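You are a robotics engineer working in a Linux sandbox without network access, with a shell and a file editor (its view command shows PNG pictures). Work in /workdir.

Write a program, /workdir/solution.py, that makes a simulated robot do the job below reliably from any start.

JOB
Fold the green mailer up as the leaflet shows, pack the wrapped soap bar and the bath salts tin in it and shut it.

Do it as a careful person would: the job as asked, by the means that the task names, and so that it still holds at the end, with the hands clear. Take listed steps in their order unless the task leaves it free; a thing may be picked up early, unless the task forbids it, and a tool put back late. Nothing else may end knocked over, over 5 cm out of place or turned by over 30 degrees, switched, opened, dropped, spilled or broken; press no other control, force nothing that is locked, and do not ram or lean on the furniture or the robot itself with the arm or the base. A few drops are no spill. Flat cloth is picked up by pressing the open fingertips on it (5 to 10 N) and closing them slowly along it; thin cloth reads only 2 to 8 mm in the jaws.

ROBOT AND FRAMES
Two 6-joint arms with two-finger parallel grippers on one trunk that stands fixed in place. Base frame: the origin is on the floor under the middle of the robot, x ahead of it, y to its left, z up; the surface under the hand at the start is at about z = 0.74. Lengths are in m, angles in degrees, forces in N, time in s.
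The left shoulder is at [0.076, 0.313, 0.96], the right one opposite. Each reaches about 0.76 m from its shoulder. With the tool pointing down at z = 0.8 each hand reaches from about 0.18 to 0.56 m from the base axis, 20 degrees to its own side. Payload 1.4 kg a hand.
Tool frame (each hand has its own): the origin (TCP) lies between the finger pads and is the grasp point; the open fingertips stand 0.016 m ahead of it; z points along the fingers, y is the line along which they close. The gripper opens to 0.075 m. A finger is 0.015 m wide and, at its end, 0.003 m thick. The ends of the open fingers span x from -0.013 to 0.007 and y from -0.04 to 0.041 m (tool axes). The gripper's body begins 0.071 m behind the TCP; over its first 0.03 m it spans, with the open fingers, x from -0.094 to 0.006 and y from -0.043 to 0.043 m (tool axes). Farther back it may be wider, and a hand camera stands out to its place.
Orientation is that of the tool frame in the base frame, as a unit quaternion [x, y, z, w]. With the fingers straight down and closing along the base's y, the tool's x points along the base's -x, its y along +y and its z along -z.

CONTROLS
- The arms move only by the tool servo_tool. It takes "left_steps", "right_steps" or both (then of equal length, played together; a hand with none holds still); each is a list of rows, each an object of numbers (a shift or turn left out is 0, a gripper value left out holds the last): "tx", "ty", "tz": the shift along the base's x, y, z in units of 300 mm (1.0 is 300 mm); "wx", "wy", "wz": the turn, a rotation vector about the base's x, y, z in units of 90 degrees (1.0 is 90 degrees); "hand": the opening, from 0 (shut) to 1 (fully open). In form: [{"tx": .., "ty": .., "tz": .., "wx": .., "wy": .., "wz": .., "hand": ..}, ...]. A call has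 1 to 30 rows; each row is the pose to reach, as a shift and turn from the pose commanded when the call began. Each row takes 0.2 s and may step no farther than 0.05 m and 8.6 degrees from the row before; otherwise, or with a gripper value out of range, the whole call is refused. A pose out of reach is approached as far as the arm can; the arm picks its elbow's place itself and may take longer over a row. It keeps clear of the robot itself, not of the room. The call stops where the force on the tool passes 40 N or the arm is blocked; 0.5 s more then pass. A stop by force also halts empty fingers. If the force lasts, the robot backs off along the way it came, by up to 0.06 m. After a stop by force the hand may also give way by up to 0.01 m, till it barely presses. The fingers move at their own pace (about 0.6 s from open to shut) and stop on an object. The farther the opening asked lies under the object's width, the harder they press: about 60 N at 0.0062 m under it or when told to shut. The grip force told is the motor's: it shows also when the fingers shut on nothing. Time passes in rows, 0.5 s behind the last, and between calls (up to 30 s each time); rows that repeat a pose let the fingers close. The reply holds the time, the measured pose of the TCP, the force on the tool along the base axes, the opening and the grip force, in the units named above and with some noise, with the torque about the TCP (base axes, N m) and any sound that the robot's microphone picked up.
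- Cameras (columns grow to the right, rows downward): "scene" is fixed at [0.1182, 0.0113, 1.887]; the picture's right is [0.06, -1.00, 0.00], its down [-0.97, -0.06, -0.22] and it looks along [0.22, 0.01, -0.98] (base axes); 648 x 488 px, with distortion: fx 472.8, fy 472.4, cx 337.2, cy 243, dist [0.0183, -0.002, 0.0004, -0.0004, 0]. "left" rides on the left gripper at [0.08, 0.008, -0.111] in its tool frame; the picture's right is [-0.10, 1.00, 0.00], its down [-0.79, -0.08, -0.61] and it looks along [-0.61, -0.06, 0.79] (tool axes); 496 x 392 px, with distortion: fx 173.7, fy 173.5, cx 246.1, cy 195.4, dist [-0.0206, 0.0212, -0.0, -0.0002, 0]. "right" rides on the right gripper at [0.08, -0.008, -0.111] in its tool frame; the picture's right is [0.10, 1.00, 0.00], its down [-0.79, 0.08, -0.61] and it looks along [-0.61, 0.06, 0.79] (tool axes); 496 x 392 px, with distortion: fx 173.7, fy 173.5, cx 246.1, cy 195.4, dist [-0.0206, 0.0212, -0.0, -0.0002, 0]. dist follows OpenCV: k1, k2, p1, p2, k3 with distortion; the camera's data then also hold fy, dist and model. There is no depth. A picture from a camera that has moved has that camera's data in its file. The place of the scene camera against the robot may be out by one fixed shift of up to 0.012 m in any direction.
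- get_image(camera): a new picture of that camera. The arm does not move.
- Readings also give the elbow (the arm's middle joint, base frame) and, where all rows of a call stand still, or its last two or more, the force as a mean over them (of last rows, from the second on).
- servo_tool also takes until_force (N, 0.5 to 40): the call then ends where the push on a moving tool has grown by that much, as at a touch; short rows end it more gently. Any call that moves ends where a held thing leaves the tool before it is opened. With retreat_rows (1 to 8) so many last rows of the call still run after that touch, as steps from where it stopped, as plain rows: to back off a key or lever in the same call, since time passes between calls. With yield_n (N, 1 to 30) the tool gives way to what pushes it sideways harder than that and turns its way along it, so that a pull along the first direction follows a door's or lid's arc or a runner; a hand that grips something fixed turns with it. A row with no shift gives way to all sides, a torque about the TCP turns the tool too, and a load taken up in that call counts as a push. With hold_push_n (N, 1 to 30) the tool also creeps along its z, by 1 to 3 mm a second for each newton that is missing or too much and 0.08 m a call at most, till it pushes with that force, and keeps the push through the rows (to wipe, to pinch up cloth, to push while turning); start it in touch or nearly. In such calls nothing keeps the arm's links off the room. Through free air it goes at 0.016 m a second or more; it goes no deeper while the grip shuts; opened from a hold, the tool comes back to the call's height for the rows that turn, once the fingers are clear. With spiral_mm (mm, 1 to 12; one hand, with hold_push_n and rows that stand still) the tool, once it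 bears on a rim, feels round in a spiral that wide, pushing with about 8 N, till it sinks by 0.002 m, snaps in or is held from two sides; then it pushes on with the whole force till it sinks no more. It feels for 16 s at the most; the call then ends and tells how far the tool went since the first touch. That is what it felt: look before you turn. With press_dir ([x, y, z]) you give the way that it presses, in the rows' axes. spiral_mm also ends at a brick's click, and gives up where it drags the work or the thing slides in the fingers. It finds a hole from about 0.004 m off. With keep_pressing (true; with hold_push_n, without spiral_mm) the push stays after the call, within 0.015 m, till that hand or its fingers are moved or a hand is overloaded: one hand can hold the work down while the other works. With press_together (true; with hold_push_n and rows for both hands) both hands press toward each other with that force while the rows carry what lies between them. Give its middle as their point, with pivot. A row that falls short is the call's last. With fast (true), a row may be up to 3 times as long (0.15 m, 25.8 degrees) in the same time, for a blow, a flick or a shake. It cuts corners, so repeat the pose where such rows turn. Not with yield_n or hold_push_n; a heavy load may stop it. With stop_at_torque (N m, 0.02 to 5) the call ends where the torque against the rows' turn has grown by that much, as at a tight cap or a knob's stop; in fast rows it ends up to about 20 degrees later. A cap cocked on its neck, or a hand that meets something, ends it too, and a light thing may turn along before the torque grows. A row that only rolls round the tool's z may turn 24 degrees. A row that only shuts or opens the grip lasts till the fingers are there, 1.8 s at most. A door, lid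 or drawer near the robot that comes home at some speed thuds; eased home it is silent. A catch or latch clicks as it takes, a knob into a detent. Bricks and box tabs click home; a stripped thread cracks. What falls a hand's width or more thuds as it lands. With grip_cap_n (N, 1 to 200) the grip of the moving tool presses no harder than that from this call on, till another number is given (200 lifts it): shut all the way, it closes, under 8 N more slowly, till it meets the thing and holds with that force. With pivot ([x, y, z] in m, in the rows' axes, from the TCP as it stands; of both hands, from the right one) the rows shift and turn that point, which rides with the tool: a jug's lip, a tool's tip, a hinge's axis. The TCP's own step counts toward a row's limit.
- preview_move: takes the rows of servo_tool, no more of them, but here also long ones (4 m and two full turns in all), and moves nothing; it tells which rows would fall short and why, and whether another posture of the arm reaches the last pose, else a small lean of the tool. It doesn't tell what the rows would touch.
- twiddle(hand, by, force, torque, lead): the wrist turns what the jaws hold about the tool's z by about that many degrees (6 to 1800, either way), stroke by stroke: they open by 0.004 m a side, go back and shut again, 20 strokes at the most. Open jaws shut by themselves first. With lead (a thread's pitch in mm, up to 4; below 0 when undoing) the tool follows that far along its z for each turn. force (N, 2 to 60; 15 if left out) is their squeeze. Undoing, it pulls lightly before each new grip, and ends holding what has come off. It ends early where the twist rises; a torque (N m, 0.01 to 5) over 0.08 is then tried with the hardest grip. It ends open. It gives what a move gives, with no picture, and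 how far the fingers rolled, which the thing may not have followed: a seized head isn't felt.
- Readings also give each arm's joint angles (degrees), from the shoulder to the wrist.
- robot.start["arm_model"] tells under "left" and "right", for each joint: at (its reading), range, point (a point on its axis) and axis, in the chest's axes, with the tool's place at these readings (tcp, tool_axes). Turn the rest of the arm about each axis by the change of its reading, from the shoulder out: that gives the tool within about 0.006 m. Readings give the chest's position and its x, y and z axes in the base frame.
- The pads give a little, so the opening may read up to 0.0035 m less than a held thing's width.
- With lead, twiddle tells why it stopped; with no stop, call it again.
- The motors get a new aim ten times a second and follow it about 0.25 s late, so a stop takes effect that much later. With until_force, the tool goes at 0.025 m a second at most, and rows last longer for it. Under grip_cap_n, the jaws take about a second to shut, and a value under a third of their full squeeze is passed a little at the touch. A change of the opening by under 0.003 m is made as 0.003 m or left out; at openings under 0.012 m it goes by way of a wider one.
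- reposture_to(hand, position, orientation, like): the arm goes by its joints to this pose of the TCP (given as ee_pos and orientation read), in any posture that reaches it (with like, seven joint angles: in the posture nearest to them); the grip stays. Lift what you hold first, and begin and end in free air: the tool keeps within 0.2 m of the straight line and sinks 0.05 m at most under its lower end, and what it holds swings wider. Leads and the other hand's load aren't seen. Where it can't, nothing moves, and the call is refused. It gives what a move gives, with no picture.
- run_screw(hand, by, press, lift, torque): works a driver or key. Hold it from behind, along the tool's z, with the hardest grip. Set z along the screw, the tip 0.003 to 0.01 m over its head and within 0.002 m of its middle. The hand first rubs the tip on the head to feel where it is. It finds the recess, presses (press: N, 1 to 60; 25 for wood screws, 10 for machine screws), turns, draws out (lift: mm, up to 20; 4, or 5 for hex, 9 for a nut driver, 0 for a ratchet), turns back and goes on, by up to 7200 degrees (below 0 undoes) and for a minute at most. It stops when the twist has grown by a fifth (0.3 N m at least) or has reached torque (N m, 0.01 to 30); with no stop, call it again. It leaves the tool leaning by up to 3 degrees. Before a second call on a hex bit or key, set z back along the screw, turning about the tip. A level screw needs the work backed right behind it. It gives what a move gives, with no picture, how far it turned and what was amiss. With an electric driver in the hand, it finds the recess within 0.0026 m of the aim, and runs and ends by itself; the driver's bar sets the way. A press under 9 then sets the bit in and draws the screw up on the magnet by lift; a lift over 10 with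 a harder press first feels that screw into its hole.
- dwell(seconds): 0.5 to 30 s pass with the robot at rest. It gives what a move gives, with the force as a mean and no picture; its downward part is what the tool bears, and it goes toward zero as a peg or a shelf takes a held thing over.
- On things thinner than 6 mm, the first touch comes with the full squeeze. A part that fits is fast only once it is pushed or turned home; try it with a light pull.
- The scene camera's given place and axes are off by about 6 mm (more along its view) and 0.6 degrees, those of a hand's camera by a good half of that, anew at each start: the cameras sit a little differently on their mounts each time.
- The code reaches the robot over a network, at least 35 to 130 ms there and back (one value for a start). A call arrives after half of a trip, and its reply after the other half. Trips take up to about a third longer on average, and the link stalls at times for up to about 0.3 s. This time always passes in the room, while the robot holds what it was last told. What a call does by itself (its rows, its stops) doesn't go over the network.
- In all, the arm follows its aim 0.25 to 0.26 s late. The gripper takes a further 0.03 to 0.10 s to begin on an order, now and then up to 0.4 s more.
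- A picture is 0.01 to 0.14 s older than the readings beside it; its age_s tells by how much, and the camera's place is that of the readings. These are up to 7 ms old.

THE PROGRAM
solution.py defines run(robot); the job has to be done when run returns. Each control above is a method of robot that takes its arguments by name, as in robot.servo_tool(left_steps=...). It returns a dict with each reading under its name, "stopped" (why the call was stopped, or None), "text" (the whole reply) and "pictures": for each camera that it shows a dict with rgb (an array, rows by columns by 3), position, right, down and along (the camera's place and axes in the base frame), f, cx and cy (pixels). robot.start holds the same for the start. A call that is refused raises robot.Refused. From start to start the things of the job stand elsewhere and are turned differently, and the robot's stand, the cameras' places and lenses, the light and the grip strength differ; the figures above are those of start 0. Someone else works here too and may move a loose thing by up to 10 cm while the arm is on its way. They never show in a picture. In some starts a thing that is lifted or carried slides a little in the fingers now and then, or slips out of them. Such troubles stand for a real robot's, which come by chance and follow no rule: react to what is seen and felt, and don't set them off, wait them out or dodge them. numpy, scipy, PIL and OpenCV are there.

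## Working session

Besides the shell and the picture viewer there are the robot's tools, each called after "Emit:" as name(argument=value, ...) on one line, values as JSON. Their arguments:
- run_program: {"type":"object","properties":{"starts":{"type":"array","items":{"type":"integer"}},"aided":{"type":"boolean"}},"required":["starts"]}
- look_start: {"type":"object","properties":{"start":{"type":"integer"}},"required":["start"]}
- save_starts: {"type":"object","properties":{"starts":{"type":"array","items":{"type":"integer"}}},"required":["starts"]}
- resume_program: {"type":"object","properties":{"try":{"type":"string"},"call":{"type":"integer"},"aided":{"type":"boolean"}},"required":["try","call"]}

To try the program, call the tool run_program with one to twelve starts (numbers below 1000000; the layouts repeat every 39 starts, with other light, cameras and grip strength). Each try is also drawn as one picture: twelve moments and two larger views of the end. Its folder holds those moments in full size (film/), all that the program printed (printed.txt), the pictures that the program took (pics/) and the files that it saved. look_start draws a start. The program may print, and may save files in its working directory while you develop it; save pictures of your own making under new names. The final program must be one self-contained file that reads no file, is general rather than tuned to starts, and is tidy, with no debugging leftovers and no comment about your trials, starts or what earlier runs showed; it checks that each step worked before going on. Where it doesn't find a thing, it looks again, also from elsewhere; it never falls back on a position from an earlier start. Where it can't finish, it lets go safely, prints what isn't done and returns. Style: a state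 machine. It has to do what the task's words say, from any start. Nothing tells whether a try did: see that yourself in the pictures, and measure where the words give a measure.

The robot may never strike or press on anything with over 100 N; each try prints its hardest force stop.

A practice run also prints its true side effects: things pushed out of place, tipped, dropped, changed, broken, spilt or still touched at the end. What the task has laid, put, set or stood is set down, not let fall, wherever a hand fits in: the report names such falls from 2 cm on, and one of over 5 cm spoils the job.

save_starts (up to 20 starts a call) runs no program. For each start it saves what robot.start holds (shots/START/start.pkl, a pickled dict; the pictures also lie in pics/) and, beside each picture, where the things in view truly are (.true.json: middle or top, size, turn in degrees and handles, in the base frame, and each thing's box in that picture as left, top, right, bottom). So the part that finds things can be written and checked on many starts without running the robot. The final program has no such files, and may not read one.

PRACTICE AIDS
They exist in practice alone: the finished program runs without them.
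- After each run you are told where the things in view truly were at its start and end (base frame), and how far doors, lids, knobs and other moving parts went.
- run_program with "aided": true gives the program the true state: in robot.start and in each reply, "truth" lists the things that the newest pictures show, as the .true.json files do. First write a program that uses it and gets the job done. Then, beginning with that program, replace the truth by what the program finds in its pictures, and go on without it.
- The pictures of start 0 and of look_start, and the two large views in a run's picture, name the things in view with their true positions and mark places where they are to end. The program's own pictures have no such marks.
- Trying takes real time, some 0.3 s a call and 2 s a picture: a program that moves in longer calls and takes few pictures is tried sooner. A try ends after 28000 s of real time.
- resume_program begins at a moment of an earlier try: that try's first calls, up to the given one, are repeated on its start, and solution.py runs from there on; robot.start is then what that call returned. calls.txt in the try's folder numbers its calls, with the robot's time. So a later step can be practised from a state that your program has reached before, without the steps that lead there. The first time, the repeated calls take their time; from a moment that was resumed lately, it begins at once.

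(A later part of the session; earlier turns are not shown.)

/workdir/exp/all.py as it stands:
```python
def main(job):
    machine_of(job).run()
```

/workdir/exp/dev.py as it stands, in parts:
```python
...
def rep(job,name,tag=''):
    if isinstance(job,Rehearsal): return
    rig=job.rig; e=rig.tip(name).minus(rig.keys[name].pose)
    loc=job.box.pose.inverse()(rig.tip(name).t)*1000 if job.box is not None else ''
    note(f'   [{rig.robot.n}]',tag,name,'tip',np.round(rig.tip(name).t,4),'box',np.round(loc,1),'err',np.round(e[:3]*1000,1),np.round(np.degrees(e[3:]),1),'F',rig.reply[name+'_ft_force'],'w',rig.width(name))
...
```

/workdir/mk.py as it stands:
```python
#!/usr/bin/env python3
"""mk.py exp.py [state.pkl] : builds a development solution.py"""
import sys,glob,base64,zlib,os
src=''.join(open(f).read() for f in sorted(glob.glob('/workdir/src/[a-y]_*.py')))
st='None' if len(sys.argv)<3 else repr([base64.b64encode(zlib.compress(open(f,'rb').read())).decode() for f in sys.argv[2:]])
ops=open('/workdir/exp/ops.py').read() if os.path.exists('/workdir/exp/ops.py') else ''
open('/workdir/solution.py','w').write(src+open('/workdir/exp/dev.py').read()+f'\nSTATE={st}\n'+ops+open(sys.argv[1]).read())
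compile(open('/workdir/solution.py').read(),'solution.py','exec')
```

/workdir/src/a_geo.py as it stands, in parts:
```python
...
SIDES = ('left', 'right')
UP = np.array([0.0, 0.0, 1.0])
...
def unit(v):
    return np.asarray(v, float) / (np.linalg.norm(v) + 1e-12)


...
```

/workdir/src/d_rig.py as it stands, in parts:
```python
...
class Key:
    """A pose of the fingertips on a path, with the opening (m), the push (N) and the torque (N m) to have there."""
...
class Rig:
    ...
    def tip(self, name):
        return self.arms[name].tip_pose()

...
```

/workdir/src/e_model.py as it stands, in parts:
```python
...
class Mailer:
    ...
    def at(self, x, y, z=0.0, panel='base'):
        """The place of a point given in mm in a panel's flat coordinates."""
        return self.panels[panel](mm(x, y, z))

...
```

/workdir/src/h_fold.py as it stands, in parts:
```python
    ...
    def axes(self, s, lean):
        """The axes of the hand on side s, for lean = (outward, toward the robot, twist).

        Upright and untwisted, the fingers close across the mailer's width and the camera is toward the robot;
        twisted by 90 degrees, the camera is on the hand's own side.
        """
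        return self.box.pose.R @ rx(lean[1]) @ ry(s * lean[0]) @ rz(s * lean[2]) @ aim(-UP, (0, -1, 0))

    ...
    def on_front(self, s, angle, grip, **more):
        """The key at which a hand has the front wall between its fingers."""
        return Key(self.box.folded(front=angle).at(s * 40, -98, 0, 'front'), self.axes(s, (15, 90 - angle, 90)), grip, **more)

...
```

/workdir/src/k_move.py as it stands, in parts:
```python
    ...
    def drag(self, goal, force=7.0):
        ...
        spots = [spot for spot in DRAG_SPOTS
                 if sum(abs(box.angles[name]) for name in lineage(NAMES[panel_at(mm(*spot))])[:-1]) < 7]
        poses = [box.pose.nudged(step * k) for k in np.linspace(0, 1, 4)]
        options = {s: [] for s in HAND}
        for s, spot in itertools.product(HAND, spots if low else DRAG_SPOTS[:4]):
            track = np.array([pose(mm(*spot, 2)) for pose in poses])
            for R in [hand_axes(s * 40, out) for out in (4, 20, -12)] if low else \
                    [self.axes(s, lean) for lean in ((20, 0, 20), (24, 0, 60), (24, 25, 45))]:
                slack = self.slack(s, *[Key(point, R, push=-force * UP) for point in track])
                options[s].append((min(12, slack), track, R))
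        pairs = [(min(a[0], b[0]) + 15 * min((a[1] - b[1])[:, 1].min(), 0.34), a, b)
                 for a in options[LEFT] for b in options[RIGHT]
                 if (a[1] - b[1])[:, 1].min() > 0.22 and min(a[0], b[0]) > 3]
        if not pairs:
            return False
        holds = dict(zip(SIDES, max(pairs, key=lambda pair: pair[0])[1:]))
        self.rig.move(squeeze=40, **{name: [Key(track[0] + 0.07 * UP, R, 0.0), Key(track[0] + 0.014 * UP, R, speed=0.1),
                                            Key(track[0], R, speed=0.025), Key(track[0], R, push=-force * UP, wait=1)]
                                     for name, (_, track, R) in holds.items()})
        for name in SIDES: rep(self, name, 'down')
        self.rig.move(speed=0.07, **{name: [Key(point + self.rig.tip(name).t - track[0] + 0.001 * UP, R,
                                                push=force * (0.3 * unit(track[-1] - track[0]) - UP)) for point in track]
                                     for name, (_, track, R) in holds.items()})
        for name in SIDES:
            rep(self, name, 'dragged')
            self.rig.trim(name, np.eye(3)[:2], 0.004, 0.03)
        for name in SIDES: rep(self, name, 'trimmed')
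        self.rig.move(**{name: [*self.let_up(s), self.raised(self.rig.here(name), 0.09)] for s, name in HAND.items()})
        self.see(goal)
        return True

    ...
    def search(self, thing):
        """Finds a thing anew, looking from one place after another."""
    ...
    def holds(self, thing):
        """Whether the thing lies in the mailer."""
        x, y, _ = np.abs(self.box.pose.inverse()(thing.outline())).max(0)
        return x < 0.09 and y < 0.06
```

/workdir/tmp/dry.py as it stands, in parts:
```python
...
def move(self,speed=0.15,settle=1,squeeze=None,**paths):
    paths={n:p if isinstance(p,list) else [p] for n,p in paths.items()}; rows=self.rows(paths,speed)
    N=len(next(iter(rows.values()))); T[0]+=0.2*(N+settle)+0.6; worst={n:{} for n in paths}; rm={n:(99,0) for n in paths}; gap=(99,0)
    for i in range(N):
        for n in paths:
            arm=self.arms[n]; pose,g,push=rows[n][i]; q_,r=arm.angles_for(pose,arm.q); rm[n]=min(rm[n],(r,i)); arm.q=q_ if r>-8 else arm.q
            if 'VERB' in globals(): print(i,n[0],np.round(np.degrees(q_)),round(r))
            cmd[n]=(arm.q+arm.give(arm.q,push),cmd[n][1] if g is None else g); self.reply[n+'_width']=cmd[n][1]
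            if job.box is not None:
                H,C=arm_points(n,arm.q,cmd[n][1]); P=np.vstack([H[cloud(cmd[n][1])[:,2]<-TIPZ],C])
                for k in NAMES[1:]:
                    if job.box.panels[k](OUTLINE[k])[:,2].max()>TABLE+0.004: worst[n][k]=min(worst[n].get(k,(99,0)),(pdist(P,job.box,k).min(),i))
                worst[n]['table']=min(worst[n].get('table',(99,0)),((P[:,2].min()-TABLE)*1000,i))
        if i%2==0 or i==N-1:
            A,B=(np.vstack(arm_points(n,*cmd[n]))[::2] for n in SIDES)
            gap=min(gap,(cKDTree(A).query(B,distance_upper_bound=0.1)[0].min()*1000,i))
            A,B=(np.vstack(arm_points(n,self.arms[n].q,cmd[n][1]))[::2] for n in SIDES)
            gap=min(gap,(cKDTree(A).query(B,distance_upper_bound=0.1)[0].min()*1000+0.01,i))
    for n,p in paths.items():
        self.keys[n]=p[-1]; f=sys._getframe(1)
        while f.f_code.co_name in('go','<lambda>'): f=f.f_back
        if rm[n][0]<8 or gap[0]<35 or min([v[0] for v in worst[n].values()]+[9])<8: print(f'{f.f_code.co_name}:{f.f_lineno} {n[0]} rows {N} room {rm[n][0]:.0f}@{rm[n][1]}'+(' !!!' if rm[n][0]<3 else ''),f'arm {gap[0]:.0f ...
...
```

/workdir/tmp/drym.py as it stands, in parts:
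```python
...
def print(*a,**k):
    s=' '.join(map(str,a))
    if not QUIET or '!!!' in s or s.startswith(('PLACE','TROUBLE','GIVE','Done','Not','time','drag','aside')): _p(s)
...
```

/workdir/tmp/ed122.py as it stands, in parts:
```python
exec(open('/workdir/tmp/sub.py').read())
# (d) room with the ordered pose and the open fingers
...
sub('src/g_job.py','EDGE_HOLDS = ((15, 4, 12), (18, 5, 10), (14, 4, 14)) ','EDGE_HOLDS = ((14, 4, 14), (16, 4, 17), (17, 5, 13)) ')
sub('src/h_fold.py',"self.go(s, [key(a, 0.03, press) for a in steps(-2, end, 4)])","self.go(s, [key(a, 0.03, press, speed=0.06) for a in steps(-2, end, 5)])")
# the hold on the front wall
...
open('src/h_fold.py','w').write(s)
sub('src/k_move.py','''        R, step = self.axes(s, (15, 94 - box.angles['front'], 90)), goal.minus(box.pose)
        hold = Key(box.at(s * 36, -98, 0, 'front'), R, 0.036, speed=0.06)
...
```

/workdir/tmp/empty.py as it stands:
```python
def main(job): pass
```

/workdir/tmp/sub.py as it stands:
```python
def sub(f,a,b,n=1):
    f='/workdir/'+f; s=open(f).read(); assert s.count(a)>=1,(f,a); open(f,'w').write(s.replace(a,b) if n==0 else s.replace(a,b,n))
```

```bash
cd /workdir && sed -i 's/q_,r=arm.angles_for(pose,arm.q); rm/q_=arm.angles_for(pose,arm.q); r=arm.room(q_,g,push); rm/' tmp/dry.py; export OMP_NUM_THREADS=1 OPENBLAS_NUM_THREADS=1; (python3 -u tmp/drym.py 0 q > tmp/d0.txt 2>&1 &  python3 -u tmp/drym.py 1 q > tmp/d1.txt 2>&1; wait); grep -v "^drag\|^aside" tmp/d0.txt tmp/d1.txt | cut -c1-200 | tail -30
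```

```text
tmp/d1.txt:seat_tabs:1490 r rows 6 room 36@0 arm 14@0 !!! earBR2@2 earFR2@2 wingR5@2 lid5@2
tmp/d1.txt:seat_tabs:1492 r rows 3 room 36@1 arm 16@0 !!! wingR5@1 lid5@1 earFR7@0 earBR7@1
tmp/d1.txt:seat_tabs:1484 r rows 9 room 36@0 arm 18@0 !!! wingR0@1 lid0@1 earBR2@1 earFR2@1
tmp/d1.txt:seat_tabs:1488 r rows 4 room 36@3 arm 13@3 !!! wingR0@0 lid0@0 earFR4@0 earBR4@2
tmp/d1.txt:seat_tabs:1489 r rows 8 room 36@2 arm 13@0 !!! earFR2@2 earBR2@1 wingR7@1 lid7@1
tmp/d1.txt:seat_tabs:1490 r rows 6 room 36@0 arm 14@0 !!! earBR2@2 earFR2@2 wingR5@2 lid5@2
tmp/d1.txt:seat_tabs:1492 r rows 3 room 36@2 arm 16@0 !!! wingR5@2 lid5@2 earFR7@0 earBR7@0
tmp/d1.txt:roll_side:1440 r rows 10 room 34@3 arm 9@0 !!! 
tmp/d1.txt:raise_flap:1462 l rows 5 room 38@4 arm 7@4 !!! wingL-1@3
tmp/d1.txt:roll_side:1436 l rows 3 room 35@2 arm 7@2 !!! wingL-1@1 lid-0@2 earBL1@2 earFL1@2
tmp/d1.txt:seat_tabs:1484 l rows 9 room 36@0 arm 7@0 !!! lid-1@0 wingL-1@0 earFL-1@0 earBL-0@0
tmp/d1.txt:seat_tabs:1488 l rows 4 room 36@3 arm 8@0 !!! wingL-1@3 lid-1@0 earFL3@1 earBL3@1
tmp/d1.txt:seat_tabs:1489 l rows 8 room 36@2 arm 11@2 !!! wingL-1@1 lid0@1 earBL2@1 earFL2@2
tmp/d1.txt:seat_tabs:1490 l rows 6 room 36@0 arm 9@4 !!! lid-1@1 wingL-1@0 earBL2@2 earFL2@2
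tmp/d1.txt:seat_tabs:1492 l rows 3 room 36@2 arm 9@0 !!! wingL-1@2 lid-0@1 earFL6@2 earBL6@2
tmp/d1.txt:seat_tabs:1484 l rows 9 room 36@0 arm 7@0 !!! lid-1@0 wingL-1@3 earBL2@1 earFL2@1
tmp/d1.txt:seat_tabs:1488 l rows 4 room 36@3 arm 8@0 !!! wingL-1@3 lid-1@0 earFL3@0 earBL3@0
tmp/d1.txt:seat_tabs:1489 l rows 8 room 36@7 arm 11@7 !!! wingL-1@1 lid0@1 earBL2@1 earFL2@2
tmp/d1.txt:seat_tabs:1490 l rows 6 room 36@0 arm 9@4 !!! lid-1@1 wingL-1@0 earBL2@2 earFL2@2
tmp/d1.txt:seat_tabs:1492 l rows 3 room 36@1 arm 9@0 !!! wingL-1@1 lid-0@0 earFL6@2 earBL6@2
tmp/d1.txt:seat_tabs:1484 l rows 9 room 36@0 arm 7@0 !!! lid-1@0 wingL-1@3 earBL2@1 earFL2@1
tmp/d1.txt:seat_tabs:1488 l rows 4 room 36@3 arm 8@0 !!! wingL-1@3 lid-1@0 earFL3@1 earBL3@0
tmp/d1.txt:seat_tabs:1489 l rows 8 room 36@6 arm 11@6 !!! wingL-1@1 lid0@1 earBL2@1 earFL2@2
tmp/d1.txt:seat_tabs:1490 l rows 6 room 36@0 arm 9@4 !!! lid-1@1 wingL-1@0 earBL2@2 earFL2@2
tmp/d1.txt:seat_tabs:1492 l rows 3 room 36@1 arm 9@2 !!! wingL-1@1 lid-0@2 earFL6@2 earBL6@2
tmp/d1.txt:roll_side:1440 l rows 10 room 35@3 arm 8@0 !!! wingL-1@0
tmp/d1.txt:PLACE [0.392 0.    0.741] -86 2 2 room 9 here 9 gap 0.012
tmp/d1.txt:PLACE [0.416 0.    0.741] -86 3 3 room 11 here 3 gap 0.027
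tmp/d1.txt:Done: the mailer is folded, packed and shut.
tmp/d1.txt:time 570 cpu 103
```

```bash
cd /workdir && cat > tmp/ed.py <<'EOF'
exec(open('/workdir/tmp/sub.py').read())
sub('src/h_fold.py',"at(s * 40, -98, 0, 'front'), self.axes(s, (15, 90 - angle, 90))","at(s * 52, -98, 0, 'front'), self.axes(s, (27, 90 - angle, 90))")
EOF
python3 tmp/ed.py; cat > dsum <<'EOF'
#!/usr/bin/env python3
# summary of a dry run: places, and per function the least room and arm gap
import sys,re
for f in sys.argv[1:]:
    W={}; print('==',f)
    for l in open(f):
        m=re.match(r'(\w+):\d+ ([lr]) rows \d+ room (-?\d+)@\d+(?: !!!)? ?(?:arm (\d+))?',l)
        if m:
            k=m[1]+'.'+m[2]; r,a=W.get(k,(99,99)); W[k]=(min(r,int(m[3])),min(a,int(m[4] or 99)))
        elif not l.startswith(('drag','aside','time 0')): print(l.strip()[:150])
    print('  '.join(f'{k} r{r} a{a}' for k,(r,a) in W.items()))
EOF
chmod +x dsum; export OMP_NUM_THREADS=1 OPENBLAS_NUM_THREADS=1; (python3 -u tmp/drym.py 0 q > tmp/d0.txt 2>&1 &  python3 -u tmp/drym.py 1 q > tmp/d1.txt 2>&1; wait); ./dsum tmp/d0.txt tmp/d1.txt
```

```text
== tmp/d0.txt
PLACE [0.368 0.15  0.741] -74 2 2 room 11 here -90 gap 0.145
PLACE [0.38  0.    0.741] -86 8 8 room 17 here -90 gap 0.155
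PLACE [0.38  0.    0.741] -86 2 2 room 9 here 9 gap 0.0
PLACE [0.38  0.    0.741] -86 3 3 room 18 here 18 gap 0.0
Done: the mailer is folded, packed and shut.
time 544 cpu 77
drag.r r-4 a99  drag.l r19 a99  press_over.l r20 a20  press_over.r r20 a20
== tmp/d1.txt
PLACE [0.452 0.075 0.741] -66 0 2 room 5 here -90 gap 0.142
PLACE [0.368 0.15  0.741] -74 1 1 room 9 here -90 gap 0.115
PLACE [0.392 0.    0.741] -90 8 8 room 11 here -90 gap 0.159
PLACE [0.392 0.    0.741] -86 2 2 room 9 here 9 gap 0.012
PLACE [0.416 0.    0.741] -86 3 3 room 11 here 3 gap 0.027
Done: the mailer is folded, packed and shut.
time 570 cpu 96
drag.l r37 a99  press_over.l r21 a20  press_over.r r22 a20
```

```bash
cd /workdir && grep "!!!" tmp/d0.txt | cut -c1-150; grep -rhn "meet the other arm" runs/*/log.txt | wc -l;  grep -rl "meet the other arm" runs/*/log.txt
```

```text
drag:1678 r rows 5 room -4@4 !!!  
press_over:1311 l rows 28 room 20@0 arm 20@27 !!! earFL-1@3 front3@27
press_over:1316 l rows 25 room 32@11 arm 20@0 !!! front3@0 earFL3@0
press_over:1311 r rows 28 room 20@0 arm 20@27 !!! earFR-1@3 front3@27
press_over:1316 r rows 25 room 40@1 arm 20@0 !!! earFR3@0 front3@0
21
runs/022_start8/log.txt
runs/026_start8/log.txt
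runs/034_start8/log.txt
runs/035_start8/log.txt
runs/091_start1/log.txt
runs/100_start5/log.txt
runs/103_start5/log.txt
runs/105_start8/log.txt
runs/110_start12/log.txt
```

```bash
cd /workdir && cat > tmp/ed.py <<'EOF'
exec(open('/workdir/tmp/sub.py').read())
sub('src/h_fold.py',"self.axes(s, (27, 90 - angle, 90))","self.axes(s, (33, 90 - angle, 90))")
sub('src/k_move.py',"""                slack = self.slack(s, *[Key(point, R, push=-force * UP) for point in track])
                options[s].append((min(12, slack), track, R))""","""                push = force * (0.3 * unit(track[-1] - track[0]) - UP)
                slack = self.slack(s, *[Key(point, R, push=push) for point in track])
                options[s].append((min(12, slack), track, R, push))""")
sub('src/k_move.py',"for name, (_, track, R) in holds.items()})\n        for name in SIDES: rep(self, name, 'down')","for name, (track, R, _) in holds.items()})\n        for name in SIDES: rep(self, name, 'down')")
sub('src/k_move.py',"""{name: [Key(point + self.rig.tip(name).t - track[0] + 0.001 * UP, R,
                                                push=force * (0.3 * unit(track[-1] - track[0]) - UP)) for point in track]
                                     for name, (_, track, R) in holds.items()})""","""{name: [Key(point + self.rig.tip(name).t - track[0] + 0.001 * UP, R, push=push) for point in track]
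                                     for name, (track, R, push) in holds.items()})""")
sub('src/k_move.py',"holds = dict(zip(SIDES, max(pairs, key=lambda pair: pair[0])[1:]))","holds = {name: option[1:] for name, option in zip(SIDES, max(pairs, key=lambda pair: pair[0])[1:])}")
EOF
python3 tmp/ed.py; export OMP_NUM_THREADS=1 OPENBLAS_NUM_THREADS=1; (python3 -u tmp/drym.py 0 q > tmp/d0.txt 2>&1 &  python3 -u tmp/drym.py 12 q > tmp/d1.txt 2>&1; wait); ./dsum tmp/d0.txt tmp/d1.txt; grep -n "STEP\|SAVED" runs/121_start0/log.txt | tail -22 | tr '\n' ' '; grep -n -A1 "fold the back" runs/121_start2/log.txt runs/121_start8/log.txt| head; cat mku
```

```text
== tmp/d0.txt
PLACE [0.368 0.15  0.741] -74 2 2 room 11 here -90 gap 0.145
PLACE [0.38  0.    0.741] -86 8 8 room 17 here -90 gap 0.155
PLACE [0.38  0.    0.741] -86 2 2 room 9 here 9 gap 0.0
PLACE [0.38  0.    0.741] -86 3 3 room 18 here 18 gap 0.0
Done: the mailer is folded, packed and shut.
time 544 cpu 77
drag.l r19 a99
== tmp/d1.txt
PLACE [0.368 0.15  0.741] -74 2 2 room 11 here -90 gap 0.28
PLACE [0.38  0.    0.741] -86 8 8 room 17 here -90 gap 0.155
PLACE [0.38  0.    0.741] -86 2 2 room 9 here 9 gap 0.0
PLACE [0.38  0.    0.741] -86 3 3 room 18 here 18 gap 0.0
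Done: the mailer is folded, packed and shut.
time 549 cpu 76
drag.l r19 a99
108:SAVED call 261 t=439.5  112:STEP fold the right ears in 1 113:SAVED call 274 t=471.8  118:STEP fold the right ears in 1 119:SAVED call 292 t=507.4  123:STEP stand the front wall upright 1 124:SAVED call 306 t=540.8  128:STEP stand the back wall upright 1 129:SAVED call 318 t=561.7  133:STEP lift the right flap 1 134:SAVED call 330 t=579.6  139:STEP lift the right flap 2 140:SAVED call 348 t=605.4  145:STEP roll the right wall in 1 146:SAVED call 365 t=628.9  153:STEP roll the right wall in 2 154:SAVED call 381 t=654.7  160:STEP roll the right wall in 3 161:SAVED call 393 t=676.1  167:STEP roll the right wall in 4 168:SAVED call 405 t=696.1  175:SAVED call 425 t=733.4 end runs/121_start2/log.txt:71:STEP fold the back wall up 1
runs/121_start2/log.txt-72-SAVED call 169 t=275.2 
--
runs/121_start2/log.txt:101:STEP fold the back wall up 2
runs/121_start2/log.txt-102-SAVED call 233 t=364.3 
--
runs/121_start8/log.txt:68:STEP fold the back wall up 1
runs/121_start8/log.txt-69-SAVED call 175 t=269.3 
--
runs/121_start8/log.txt:94:STEP fold the back wall up 2
#!/bin/bash
# mku "stop purpose" tries [state]: the machine up to a step
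(echo "STOP='$1'; TRIES=$2"; cat /workdir/exp/upto.py) > /workdir/tmp/upto.py; /workdir/mk.py /workdir/tmp/upto.py $3
```

```bash
cd /workdir && ./mk.py exp/all.py runs/121_start0/state_365.pkl runs/121_start2/state_169.pkl && echo built
```

```text
built
```

Emit:
resume_program(try="121_start0", call=365, aided=true)

```text
start 0: the program ran to its end; ended at 638 s after 6 calls; force stops 0; side effects: pillow box front is still touched; picture: runs/122_start0/film.png
truly, at the start (base frame, m): green mailer middle [0.327, 0.065, 0.741], turned -111.0 degrees; wrapped soap bar middle [0.525, 0.264, 0.749], turned 61.0 degrees; green mailer inside top [0.33, 0.063, 0.742], turned -111.0 degrees; bath salts tin middle [0.477, -0.225, 0.749], turned -148.0 degrees; green mailer right outer wall middle [0.284, -0.049, 0.741], turned to -0.0 degrees (shut 90.0, open 0.0); green mailer right wall top middle [0.272, -0.081, 0.741], turned to 0.0 degrees (shut 90.0, open 0.0); green mailer right inner wall middle [0.26, -0.111, 0.741], turned to 0.0 degrees (shut 90.0, open 0.0); green mailer right front ear middle [0.207, -0.011, 0.741], turned to -0.0 degrees (shut 90.0, open 0.0); green mailer right back ear middle [0.367, -0.071, 0.741], turned to 0.0 degrees (shut 90.0, open 0.0); green mailer front wall middle [0.245, 0.095, 0.741], turned to 0.0 degrees (shut 90.0, open 0.0); green mailer back wall middle [0.408, 0.034, 0.741], turned to -0.0 degrees (shut 90.0, open 0.0); green mailer right lid wing middle [0.452, -0.096, 0.741], turned to 0.0 degrees (shut 90.0, open 0.0); green mailer lid middle [0.488, 0.004, 0.741], turned to -0.0 degrees (shut 90.0, open 0.0); green mailer left outer wall middle [0.37, 0.179, 0.741], turned to -0.0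 degrees (shut 90.0, open 0.0); green mailer left front ear middle [0.287, 0.201, 0.741], turned to -0.0 degrees (shut 90.0, open 0.0); green mailer left back ear middle [0.446, 0.141, 0.741], turned to 0.0 degrees (shut 90.0, open 0.0)
truly, at the end (base frame, m): green mailer middle [0.367, 0.008, 0.741], turned -87.0 degrees; wrapped soap bar middle [0.485, 0.473, 0.749], turned 6.0 degrees; green mailer inside top [0.371, 0.008, 0.742], turned -87.0 degrees; green mailer left front ear middle [0.332, 0.098, 0.77], turned to 82.3 degrees (shut 90.0, open 0.0); green mailer front wall middle [0.312, 0.005, 0.772], turned to 90.8 degrees (shut 90.0, open 0.0); green mailer left outer wall middle [0.361, 0.129, 0.741], turned to 0.1 degrees (shut 90.0, open 0.0); green mailer left back ear middle [0.399, 0.099, 0.774], turned to 86.3 degrees (shut 90.0, open 0.0); green mailer right inner wall middle [0.377, -0.18, 0.747], turned to 10.7 degrees (shut 90.0, open 0.0); green mailer back wall middle [0.428, 0.011, 0.772], turned to 80.7 degrees (shut 90.0, open 0.0); green mailer right wall top middle [0.375, -0.147, 0.741], turned to -1.1 degrees (shut 90.0, open 0.0); green mailer right front ear middle [0.341, -0.082, 0.77], turned to 89.5 degrees (shut 90.0, open 0.0); green mailer left inner wall middle [0.358, 0.196, 0.741], turned to 0.0 degrees (shut 90.0, open 0.0); green mailer right outer wall middle [0.373, -0.114, 0.741], turned to 0.3 degrees (shut 90.0, open 0.0); green mailer right back ear middle [0.408, -0.082, 0.774], turned to 83.8 degrees (shut 90.0, open 0.0); green mailer right lid wing middle [0.472, -0.093, 0.847], turned to 0.1 degrees (shut 90.0, open 0.0); green mailer left lid wing middle [0.456, 0.117, 0.852], turned to 19.7 degrees (shut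 90.0, open 0.0)
truly, parts that move: green mailer right outer wall turns from 90 (shut) to 0 (open) degrees: -0 at the start, -0.1 to 0.3 on the way, 0.3 at the end; green mailer right wall top turns from 90 (shut) to 0 (open) degrees: 0 at the start, -1.1 to 0.9 on the way, -1.1 at the end; green mailer right inner wall turns from 90 (shut) to 0 (open) degrees: 0 at the start, -0.5 to 37.4 on the way, 10.7 at the end; green mailer right front ear turns from 90 (shut) to 0 (open) degrees: -0 at the start, -26.2 to 169.1 on the way, 89.5 at the end; green mailer right back ear turns from 90 (shut) to 0 (open) degrees: 0 at the start, -23.1 to 147.5 on the way, 83.8 at the end; green mailer front wall turns from 90 (shut) to 0 (open) degrees: 0 at the start, 0 to 148.6 on the way, 90.8 at the end; green mailer back wall turns from 90 (shut) to 0 (open) degrees: -0 at the start, -0.1 to 155.3 on the way, 80.7 at the end; green mailer right lid wing turns from 90 (shut) to 0 (open) degrees: 0 at the start, 0 to 0.1 on the way, 0.1 at the end
```

Emit:
resume_program(try="121_start2", call=169, aided=true)

```text
start 2: the program ran to its end; ended at 282 s after 4 calls; force stops 0; side effects: pillow box is still touched; picture: runs/123_start2/film.png
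truly, at the start (base frame, m): green mailer middle [0.414, 0.029, 0.741], turned -89.0 degrees; wrapped soap bar middle [0.535, 0.315, 0.749], turned -58.0 degrees; green mailer inside top [0.418, 0.029, 0.742], turned -89.0 degrees; bath salts tin middle [0.626, -0.187, 0.749], turned 180.0 degrees; green mailer left inner wall middle [0.411, 0.217, 0.741], turned to 0.0 degrees (shut 90.0, open 0.0); green mailer right inner wall middle [0.416, -0.159, 0.741], turned to 0.0 degrees (shut 90.0, open 0.0); green mailer left wall top middle [0.412, 0.184, 0.741], turned to 0.0 degrees (shut 90.0, open 0.0); green mailer right wall top middle [0.416, -0.127, 0.741], turned to 0.0 degrees (shut 90.0, open 0.0)
truly, at the end (base frame, m): green mailer middle [0.385, 0.005, 0.741], turned -88.0 degrees; wrapped soap bar middle [0.521, 0.465, 0.749], turned 4.0 degrees; green mailer inside top [0.389, 0.006, 0.742], turned -88.0 degrees; bath salts tin middle [0.368, -0.472, 0.749], turned -173.0 degrees; green mailer front wall middle [0.299, 0.002, 0.749], turned to 15.5 degrees (shut 90.0, open 0.0); green mailer right front ear middle [0.305, -0.111, 0.749], turned to 0.0 degrees (shut 90.0, open 0.0); green mailer left front ear middle [0.297, 0.116, 0.749], turned to 0.0 degrees (shut 90.0, open 0.0); green mailer right outer wall middle [0.389, -0.117, 0.741], turned to 0.1 degrees (shut 90.0, open 0.0); green mailer back wall middle [0.472, 0.008, 0.741], turned to 0.0 degrees (shut 90.0, open 0.0); green mailer left inner wall middle [0.378, 0.193, 0.741], turned to 0.0 degrees (shut 90.0, open 0.0); green mailer left outer wall middle [0.381, 0.127, 0.741], turned to 0.0 degrees (shut 90.0, open 0.0); green mailer left wall top middle [0.379, 0.161, 0.741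], turned to -0.0 degrees (shut 90.0, open 0.0); green mailer right wall top middle [0.39, -0.15, 0.741], turned to -0.0 degrees (shut 90.0, open 0.0); green mailer right back ear middle [0.474, -0.105, 0.741], turned to 0.2 degrees (shut 90.0, open 0.0); green mailer left back ear middle [0.466, 0.121, 0.741], turned to 0.1 degrees (shut 90.0, open 0.0); green mailer right inner wall middle [0.391, -0.183, 0.741], turned to 0.1 degrees (shut 90.0, open 0.0)
truly, parts that move: green mailer left inner wall turns from 90 (shut) to 0 (open) degrees: 0 at the start, 0 to 0.1 on the way, 0 at the end; green mailer right inner wall turns from 90 (shut) to 0 (open) degrees: 0 at the start, 0 to 0.1 on the way, 0.1 at the end; green mailer left wall top turns from 90 (shut) to 0 (open) degrees: 0 at the start, -0.1 to 0 on the way, -0 at the end; green mailer right wall top turns from 90 (shut) to 0 (open) degrees: 0 at the start, 0 to 0 on the way, -0 at the end; green mailer left front ear turns from 90 (shut) to 0 (open) degrees: -0 at the start, -0 to -0 on the way, 0 at the end; green mailer left outer wall turns from 90 (shut) to 0 (open) degrees: -0 at the start, -0 to -0 on the way, 0 at the end; green mailer right front ear turns from 90 (shut) to 0 (open) degrees: -0 at the start, -0 to -0 on the way, 0 at the end; green mailer right outer wall turns from 90 (shut) to 0 (open) degrees: -0 at the start, -0.1 to 0.1 on the way, 0.1 at the end
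```

```bash
cd /workdir && tail -8 runs/122_start0/log.txt | cut -c1-200
```

```text
    ~~~~~~~~~~~^^^^^^^^^^^^^^^^^^^^^^^^^^^^^^^^^^^^^^^^^^^^^^^^^^^^^^^^^^^^^^^^^^^^^^^^^^^^^^^^^^^^^^^^^^^^^^^^^^^^^^^^^^^^^^^^^^^^^
        pose=(pose.t,pose.R),angles=angles,touched=set(touched),pinned=job.pinned,
        ^^^^^^^^^^^^^^^^^^^^^^^^^^^^^^^^^^^^^^^^^^^^^^^^^^^^^^^^^^^^^^^^^^^^^^^^^^
        things={n:(t.pose.t,t.pose.R) for n,t in job.things.items()},tips={h:(rig.tip(h).t,rig.tip(h).R,rig.width(h),rig.keys[h].push) for h in SIDES}),open(f'see_{rig.robot.n:04d}.pkl','wb'))
        ^^^^^^^^^^^^^^^^^^^^^^^^^^^^^^^^^^^^^^^^^^^^^^^^^^^^^^^^^^^^^^^^^^^^^^^^^^^^^^^^^^^^^^^^^^^^^^^^^^^^^^^^^^^^^^^^^^^^^^^^^^^^^^^^^^^^^^^^^^^^^^^^^^^^^^^^^^^^^^^^^^^^^^^^^^^^^^^^^^^^^^^^
_pickle.PicklingError: Can't pickle <class '<run_path>.Key'>: import of module '<run_path>' failed

SAVED call 371 t=637.8 end
```

```bash
cd /workdir && sed -i 's/pinned=job.pinned,/pinned=job.pinned and job.pinned[:2],/' exp/ops.py && ./mk.py exp/all.py runs/121_start0/state_365.pkl runs/121_start2/state_169.pkl && echo built
```

```text
built
```

Emit:
resume_program(try="121_start0", call=365, aided=true)

```text
start 0: the program ran to its end; ended at 1228 s after 521 calls; force stops 0; side effects: wrapped soap bar was let fall 4 cm into its place; picture: runs/124_start0/film.png
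truly, at the start (base frame, m): green mailer middle [0.327, 0.065, 0.741], turned -111.0 degrees; wrapped soap bar middle [0.525, 0.264, 0.749], turned 61.0 degrees; green mailer inside top [0.33, 0.063, 0.742], turned -111.0 degrees; bath salts tin middle [0.477, -0.225, 0.749], turned -148.0 degrees; green mailer right outer wall middle [0.284, -0.049, 0.741], turned to -0.0 degrees (shut 90.0, open 0.0); green mailer right wall top middle [0.272, -0.081, 0.741], turned to 0.0 degrees (shut 90.0, open 0.0); green mailer right inner wall middle [0.26, -0.111, 0.741], turned to 0.0 degrees (shut 90.0, open 0.0); green mailer right front ear middle [0.207, -0.011, 0.741], turned to -0.0 degrees (shut 90.0, open 0.0); green mailer right back ear middle [0.367, -0.071, 0.741], turned to 0.0 degrees (shut 90.0, open 0.0); green mailer front wall middle [0.245, 0.095, 0.741], turned to 0.0 degrees (shut 90.0, open 0.0); green mailer back wall middle [0.408, 0.034, 0.741], turned to -0.0 degrees (shut 90.0, open 0.0); green mailer right lid wing middle [0.452, -0.096, 0.741], turned to 0.0 degrees (shut 90.0, open 0.0); green mailer lid middle [0.488, 0.004, 0.741], turned to -0.0 degrees (shut 90.0, open 0.0); green mailer left outer wall middle [0.37, 0.179, 0.741], turned to -0.0 degrees (shut 90.0, open 0.0); green mailer left front ear middle [0.287, 0.201, 0.741], turned to -0.0 degrees (shut 90.0, open 0.0); green mailer left back ear middle [0.446, 0.141, 0.741], turned to 0.0 degrees (shut 90.0, open 0.0)
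truly, at the end (base frame, m): green mailer middle [0.373, -0.095, 0.741], turned -110.0 degrees; wrapped soap bar middle [0.393, -0.026, 0.765], turned -21.0 degrees; green mailer inside top [0.377, -0.096, 0.742], turned -110.0 degrees; bath salts tin middle [0.356, -0.463, 0.749], turned -138.0 degrees; green mailer right lid wing middle [0.406, -0.191, 0.863], turned to 97.2 degrees (shut 90.0, open 0.0); green mailer right wall top middle [0.342, -0.178, 0.803], turned to 88.4 degrees (shut 90.0, open 0.0); green mailer right outer wall middle [0.342, -0.18, 0.772], turned to 89.6 degrees (shut 90.0, open 0.0); green mailer right inner wall middle [0.343, -0.176, 0.773], turned to 91.6 degrees (shut 90.0, open 0.0); green mailer tuck flap middle [0.463, -0.128, 0.923], turned to 59.1 degrees (shut 90.0, open 0.0); green mailer lid middle [0.451, -0.123, 0.851], turned to -28.4 degrees (shut 90.0, open 0.0); green mailer front wall middle [0.32, -0.076, 0.772], turned to 90.6 degrees (shut 90.0, open 0.0); green mailer back wall middle [0.426, -0.114, 0.772], turned to 89.2 degrees (shut 90.0, open 0.0); green mailer left lid wing middle [0.462, -0.037, 0.863], turned to 85.1 degrees (shut 90.0, open 0.0); green mailer left wall top middle [0.403, -0.011, 0.803], turned to 89.3 degrees (shut 90.0, open 0.0); green mailer left inner wall middle [0.402, -0.013, 0.773], turned to 91.0 degrees (shut 90.0, open 0.0); green mailer left outer wall middle [0.404, -0.009, 0.772], turned to 89.6 degrees (shut 90.0, open 0.0)
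truly, parts that move: green mailer right outer wall turns from 90 (shut) to 0 (open) degrees: -0 at the start, -0 to 90.5 on the way, 89.6 at the end; green mailer right wall top turns from 90 (shut) to 0 (open) degrees: 0 at the start, -1.1 to 99.2 on the way, 88.4 at the end; green mailer right inner wall turns from 90 (shut) to 0 (open) degrees: 0 at the start, 0 to 107.6 on the way, 91.6 at the end; green mailer right front ear turns from 90 (shut) to 0 (open) degrees: -0 at the start, -0 to 90.3 on the way, 89.5 at the end; green mailer right back ear turns from 90 (shut) to 0 (open) degrees: 0 at the start, 0 to 90.9 on the way, 89.5 at the end; green mailer front wall turns from 90 (shut) to 0 (open) degrees: 0 at the start, 0 to 91.8 on the way, 90.6 at the end; green mailer back wall turns from 90 (shut) to 0 (open) degrees: -0 at the start, -0 to 91.8 on the way, 89.2 at the end; green mailer right lid wing turns from 90 (shut) to 0 (open) degrees: 0 at the start, 0 to 165 on the way, 97.2 at the end
Not done: pack the soap, pack the tin, crease the lid, shut the lid (the soap is nowhere to be seen).
```

Emit:
resume_program(try="121_start2", call=169, aided=true)

```text
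start 2: the program ran to its end; ended at 1009 s after 385 calls; force stops 1, the hardest at 40 N; side effects: none; picture: runs/125_start2/film.png
truly, at the start (base frame, m): green mailer middle [0.414, 0.029, 0.741], turned -89.0 degrees; wrapped soap bar middle [0.535, 0.315, 0.749], turned -58.0 degrees; green mailer inside top [0.418, 0.029, 0.742], turned -89.0 degrees; bath salts tin middle [0.626, -0.187, 0.749], turned 180.0 degrees; green mailer left inner wall middle [0.411, 0.217, 0.741], turned to 0.0 degrees (shut 90.0, open 0.0); green mailer right inner wall middle [0.416, -0.159, 0.741], turned to 0.0 degrees (shut 90.0, open 0.0); green mailer left wall top middle [0.412, 0.184, 0.741], turned to 0.0 degrees (shut 90.0, open 0.0); green mailer right wall top middle [0.416, -0.127, 0.741], turned to 0.0 degrees (shut 90.0, open 0.0)
truly, at the end (base frame, m): green mailer middle [0.371, 0.027, 0.741], turned -102.0 degrees; wrapped soap bar middle [0.521, 0.465, 0.749], turned 4.0 degrees; green mailer inside top [0.375, 0.026, 0.742], turned -102.0 degrees; bath salts tin middle [0.368, -0.472, 0.749], turned -173.0 degrees; green mailer left inner wall middle [0.411, 0.21, 0.742], turned to 0.1 degrees (shut 90.0, open 0.0); green mailer left wall top middle [0.404, 0.178, 0.741], turned to 0.0 degrees (shut 90.0, open 0.0); green mailer left front ear middle [0.359, 0.122, 0.771], turned to 84.7 degrees (shut 90.0, open 0.0); green mailer right wall top middle [0.344, -0.1, 0.792], turned to 51.7 degrees (shut 90.0, open 0.0); green mailer left outer wall middle [0.397, 0.146, 0.741], turned to 0.3 degrees (shut 90.0, open 0.0); green mailer right lid wing middle [0.444, -0.097, 0.846], turned to -0.0 degrees (shut 90.0, open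 0.0); green mailer left lid wing middle [0.482, 0.109, 0.851], turned to 19.0 degrees (shut 90.0, open 0.0); green mailer right inner wall middle [0.35, -0.071, 0.802], turned to 61.1 degrees (shut 90.0, open 0.0); green mailer left back ear middle [0.423, 0.108, 0.772], turned to 85.6 degrees (shut 90.0, open 0.0); green mailer right outer wall middle [0.348, -0.081, 0.765], turned to 51.1 degrees (shut 90.0, open 0.0); green mailer right front ear middle [0.322, -0.054, 0.771], turned to 88.8 degrees (shut 90.0, open 0.0); green mailer right back ear middle [0.385, -0.069, 0.772], turned to 86.1 degrees (shut 90.0, open 0.0)
truly, parts that move: green mailer left inner wall turns from 90 (shut) to 0 (open) degrees: 0 at the start, 0 to 0.1 on the way, 0.1 at the end; green mailer right inner wall turns from 90 (shut) to 0 (open) degrees: 0 at the start, 0 to 108.4 on the way, 61.1 at the end; green mailer left wall top turns from 90 (shut) to 0 (open) degrees: 0 at the start, -0.1 to 0 on the way, 0 at the end; green mailer right wall top turns from 90 (shut) to 0 (open) degrees: 0 at the start, -1 to 100.8 on the way, 51.7 at the end; green mailer right outer wall turns from 90 (shut) to 0 (open) degrees: -0 at the start, -0.1 to 90.4 on the way, 51.1 at the end; green mailer left outer wall turns from 90 (shut) to 0 (open) degrees: -0 at the start, -0 to 0.7 on the way, 0.3 at the end; green mailer left front ear turns from 90 (shut) to 0 (open) degrees: 0 at the start, -36.7 to 161 on the way, 84.7 at the end; green mailer right front ear turns from 90 (shut) to 0 (open) degrees: 0 at the start, -36.7 to 162.8 on the way, 88.8 at the end
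Not done: roll the right wall in, lift the left flap, roll the left wall in, fold the tuck flap, fold the left wing, fold the right wing, pack the soap, pack the tin, crease the lid, shut the lid (it did not work in several tries).
```

```bash
cd /workdir && cat > rs <<'EOF'
#!/bin/bash
# rs dir from n: rl without the mailer's place on peeks, SEE lines cut to starred or wrong creases
./rl "$1" "$2" 2000 | python3 -c "
import sys,re
for l in sys.stdin:
    l=l.rstrip()
    if ' SEE ' in l:
        h,*t=re.split(r' (?=\w+\*?=)',l); t=[x for x in t if '*' in x or re.search(r'\([-+]([4-9]|\d\d)',x)]
        l=re.sub(r' off \[[^]]*\]','',h)+' '+' '.join(t)
    else: l=re.sub(r' 0\.\d+,-?0\.\d+,',' y',l)
    if l: print(l[:int('${C:-170}')])
" | head -${3:-60}
EOF
chmod +x rs; W=400 DROP="ear[FB][LR]" ./rs runs/124_start0 "" 200 | grep -v "PIN" | sed -n '1,24p'; echo ...;  W=400 DROP="ear[FB][LR]|outer[LR]|top[LR]|inner[LR]" ./rs runs/124_start0 "fold the tuck" 200 | grep -v "PIN" | sed -n '1,45p'
```

```text
STEP roll the right wall in 1
[371] SEE 0.92 [0.378 0.005] -87.5 err [2.5 0.6 -0.] topR=4(+6) innerR=6(-5)
[373] . touch up y-88.0 tilt 1 front=92 back=92 lid=-28 topR=-1 innerR=11 wingL=20 | [80. 59.6 25.3] err [0.2 -2. -5.3] F [6.5, -2.4, -3.2] w 0.0
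[377] . outer up y-87.0 front=91 back=84 lid=-28 outerR=90 topR=12 innerR=24 | [97.3 -10.7 61.4] err [-4.6 -0.5 -0.7] F [-0.9, -3.6, -1.9] w 0.028
[379] . arc y-87.0 front=91 back=85 outerR=89 topR=98 innerR=67 outerL=1 | [100.3 -14.4 44.1] err [-6.9 -4.7 -10.7] F [-2.1, 4.0, 4.9] w 0.0285
[382] . rolled y-87.0 front=91 back=86 outerR=89 topR=98 innerR=60 outerL=1 | [78.4 -6.9 13.4] err [1.1 1.7 1.4] F [-3.8, -2.7, 2.1] w 0.028
[384] . pinched y-87.0 front=91 back=86 outerR=90 topR=73 innerR=108 outerL=1 | [86.5 -7.3 12.9] err [0.7 1.5 2.9] F [1.4, 2.8, 0.5] w 0.0057
 TEXT 387 heard: click, click
[388] . dragged y-87.0 front=91 back=87 outerR=90 topR=89 innerR=92 outerL=1 | [87. -8.3 18.8] err [-0.3 1. 0.8] F [-0.7, -0.3, 4.4] w 0.0065
[393] SEE 0.89 [0.378 0.006] -87.2 err [2.2 1.9 0.2] 
STEP lift the left flap 1
[398] SEE 0.92 [0.371 0.032] -86.4 err [3.1 1.2 -0.] 
TROUBLE the mailer had been moved
[413] SEE 0.93 [0.371 0.033] -86.3 err [2.6 2.2 0.1] topL*=1(+0) innerL*=1(+1)
STEP lift the left flap 2
[426] SEE 0.89 [0.372 0.032] -86.4 err [3.5 1.4 0.] 
[430] . tipped y-86.0 front=91 back=87 lid=-29 outerR=90 topR=89 innerR=92 innerL=41 wingL=19 | [-179.7 -36.7 16.9] err [0. 4.1 -3.3] F [-2.9, 3.5, 16.9] w 0.0575
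[439] SEE 0.91 [0.367 0.03] -87.7 err [2.8 2.6 -0.4] topL*=0(+1) innerL*=11(-0)
STEP roll the left wall in 1
[445] SEE 0.91 [0.365 0.029] -87.1 err [2.3 0.6 0.2] 
[448] . outer up y-87.0 front=91 back=87 lid=-29 outerR=90 topR=89 innerR=92 outerL=90 topL=8 innerL=23 wingL=19 | [-96.9 -9.8 61.2] err [-3.8 -0.3 -1.] F [0.1, 2.9, -2.3
[450] . arc y-87.0 front=91 back=87 outerR=90 topR=89 innerR=92 outerL=89 topL=101 innerL=63 wingL=19 | [-99.5 -11.7 45.5] err [-4.6 3.4 -9.3] F [-2.5, -4.1, 6.0] w 0.028
[453] . rolled y-87.0 front=91 back=87 outerR=90 topR=89 innerR=92 outerL=89 topL=100 innerL=60 wingL=8 | [-78.7 -6.1 12.5] err [2. -1.2 0.5] F [-4.5, 2.6, 2.5] w 0.028
[455] . pinched y-87.0 front=91 back=87 outerR=90 topR=88 innerR=92 outerL=90 topL=73 innerL=107 wingL=9 | [-86.3 -6.4 11.7] err [1.7 -1.6 1.7] F [2.0, -1.6, 0.3] w 0.005
...
STEP fold the tuck flap 1
[467] . tuck gripped y-87.0 front=91 back=90 lid=-26 wingL=18 | [-56.7 115.9 178.] err [0.3 -1.3 -0.6] F [1.6, 1.3, 1.0] w 0.0013
[469] . tuck over y-87.0 front=91 back=88 lid=-43 tuck=111 wingL=18 | [-56.6 113.4 148.3] err [-1.4 -1.4 1.6] F [0.2, 0.8, 3.6] w 0.0013
[478] SEE 0.82 [0.365 0.028] -87.4 err [2. 0.8 -0.] tuck*=59
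STEP fold the left wing 1
[481] . swept y-87.0 front=91 back=90 lid=-29 tuck=59 wingL=102 | [-82.2 73.8 118.5] err [0.4 1.2 2.6] F [0.3, 2.4, 1.8] w 0.0555
[483] . under y-87.0 front=91 back=90 lid=-34 tuck=59 wingL=140 | [-56.7 80.2 112.2] err [0.1 0.7 0.5] F [-3.5, 1.6, 2.0] w 0.0338
[485] . pinched y-87.0 front=91 back=90 lid=-32 tuck=59 wingL=159 | [-51.7 84. 109.1] err [-0.2 2.4 -0.2] F [-4.2, 1.2, 2.0] w 0.0222
[494] SEE 0.83 [0.365 0.027] -87.6 err [1.3 -0.6 -0.2] wingL*=95(-2)
STEP fold the right wing 1
TROUBLE the front wall is not in the fingers
[512] SEE 0.84 [0.369 -0.036] -89.6 err [0.3 -0.8 -0.2] wingR*=1(+1)
STEP fold the right wing 2
[524] SEE 0.79 [0.37 -0.035] -89.8 err [1.6 1.5 -0.2] 
[527] . swept y-89.0 front=91 lid=-20 tuck=59 wingR=109 wingL=96 | [82.9 74.3 118.4] err [1.5 -1.9 2.3] F [0.3, -3.0, 2.3] w 0.0558
[529] . under y-89.0 front=91 back=90 lid=-31 tuck=59 wingR=141 | [56.7 77.7 113.1] err [-1.9 -0.7 1.2] F [-5.0, -2.0, 1.8] w 0.0338
[531] . pinched y-89.0 front=91 back=90 lid=-30 tuck=59 wingR=160 | [51.1 84.5 110.5] err [0.9 -1.7 0.9] F [-2.3, -1.1, 1.7] w 0.0222
[540] SEE 0.82 [0.37 -0.035] -89.3 err [1.3 1.9 0.1] wingR*=99(+1)
PLACE [0.38 0. 0.741] -86 3 3 room 17 here 9 gap 0.037
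STEP pack the soap 1
hover soap 0.77 [-0.0015 0.0045 0. 0. 0. -0.0524]
packed soap 0.23 [-0.0347 0.0272 -0.001]
TROUBLE the soap is nowhere to be seen
[577] SEE 0.86 [0.382 -0.098] -110.4 err [1.8 0.7 -0.1] 
TROUBLE the soap is nowhere to be seen
[603] SEE 0.84 [0.383 -0.098] -110.4 err [2.2 0.3 -0.1] 
TROUBLE the soap is nowhere to be seen
[629] SEE 0.85 [0.382 -0.097] -110.4 err [1.6 1.4 -0.1] 
TROUBLE the soap is nowhere to be seen
[655] SEE 0.86 [0.381 -0.097] -110.8 err [1. 1.7 -0.5] 
TROUBLE the soap is nowhere to be seen
[681] SEE 0.87 [0.381 -0.097] -110.7 err [0.6 1.9 -0.4] 
TROUBLE the soap is nowhere to be seen
[707] SEE 0.87 [0.381 -0.097] -110.8 err [0.4 1. -0.4] 
TROUBLE the soap is nowhere to be seen
[733] SEE 0.86 [0.381 -0.097] -110.8 err [0.3 1.6 -0.5] 
TROUBLE the soap is nowhere to be seen
[759] SEE 0.86 [0.381 -0.098] -110.7 err [0.5 0.8 -0.4] 
TROUBLE the soap is nowhere to be seen
[785] SEE 0.86 [0.381 -0.098] -111.0 err [0.6 0.9 -0.6] 
TROUBLE the soap is nowhere to be seen
[811] SEE 0.86 [0.381 -0.097] -110.8 err [0.3 1.2 -0.5] 
TROUBLE the soap is nowhere to be seen
[837] SEE 0.86 [0.381 -0.097] -111.0 err [0.8 1.7 -0.7] 
TROUBLE the soap is nowhere to be seen
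```

```bash
cd /workdir && sed -n '/^ *\(39[0-9]\|49[3-9]\|50[0-2]\|5[45][0-9]\|56[0-2]\)\b/p' runs/124_start0/calls.txt | cut -c1-90 | tr '\n' ';' | sed 's/  */ /g' | cut -c1-2600; ls runs/124_start0/film; cat pic
```

```text
390 675.0 s servo_tool;391 675.1 s get_image;392 675.2 s get_image;393 675.2 s get_image;394 680.3 s servo_tool;395 681.6 s servo_tool;396 681.7 s get_image;397 681.8 s get_image;398 681.9 s get_image;399 683.7 s servo_tool;493 832.4 s get_image;494 835.4 s servo_tool;495 841.9 s servo_tool;496 846.5 s servo_tool;497 848.5 s servo_tool;498 849.9 s servo_tool;499 851.2 s servo_tool;500 852.8 s servo_tool;501 856.4 s servo_tool;502 857.8 s servo_tool;540 915.3 s servo_tool;541 923.3 s servo_tool;542 926.1 s servo_tool;543 926.1 s get_image;544 928.2 s servo_tool;545 930.5 s servo_tool;546 936.5 s servo_tool;547 937.5 s servo_tool;548 939.9 s servo_tool;549 942.7 s servo_tool;550 942.7 s get_image;551 945.6 s servo_tool;552 945.6 s get_image;553 945.7 s get_image;554 945.8 s get_image;555 948.7 s servo_tool;556 948.7 s get_image;557 948.8 s get_image;558 951.4 s servo_tool;559 951.5 s get_image;560 951.5 s get_image;561 953.8 s servo_tool;562 953.8 s get_image;
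00_626s.png
01_875s.png
02_1017s.png
03_1060s.png
04_1087s.png
05_1120s.png
06_1146s.png
07_1164s.png
08_1174s.png
09_1190s.png
10_1211s.png
11_1228s.png
#!/usr/bin/env python3
"""pic dir call... : the pictures taken at these calls"""
import sys,glob
d=sys.argv[1]; calls=[int(l.split()[0]) for l in open(d+'/calls.txt') if 'get_image' in l]
P=sorted((f for f in glob.glob(d+'/pics/*.png') if not f.split('/')[-1].startswith('000')),key=lambda f:int(f.split('/')[-1].split('_')[0]))
calls=calls[len(calls)-len(P):]
print(*[P[calls.index(int(c))] for c in sys.argv[2:]])
```

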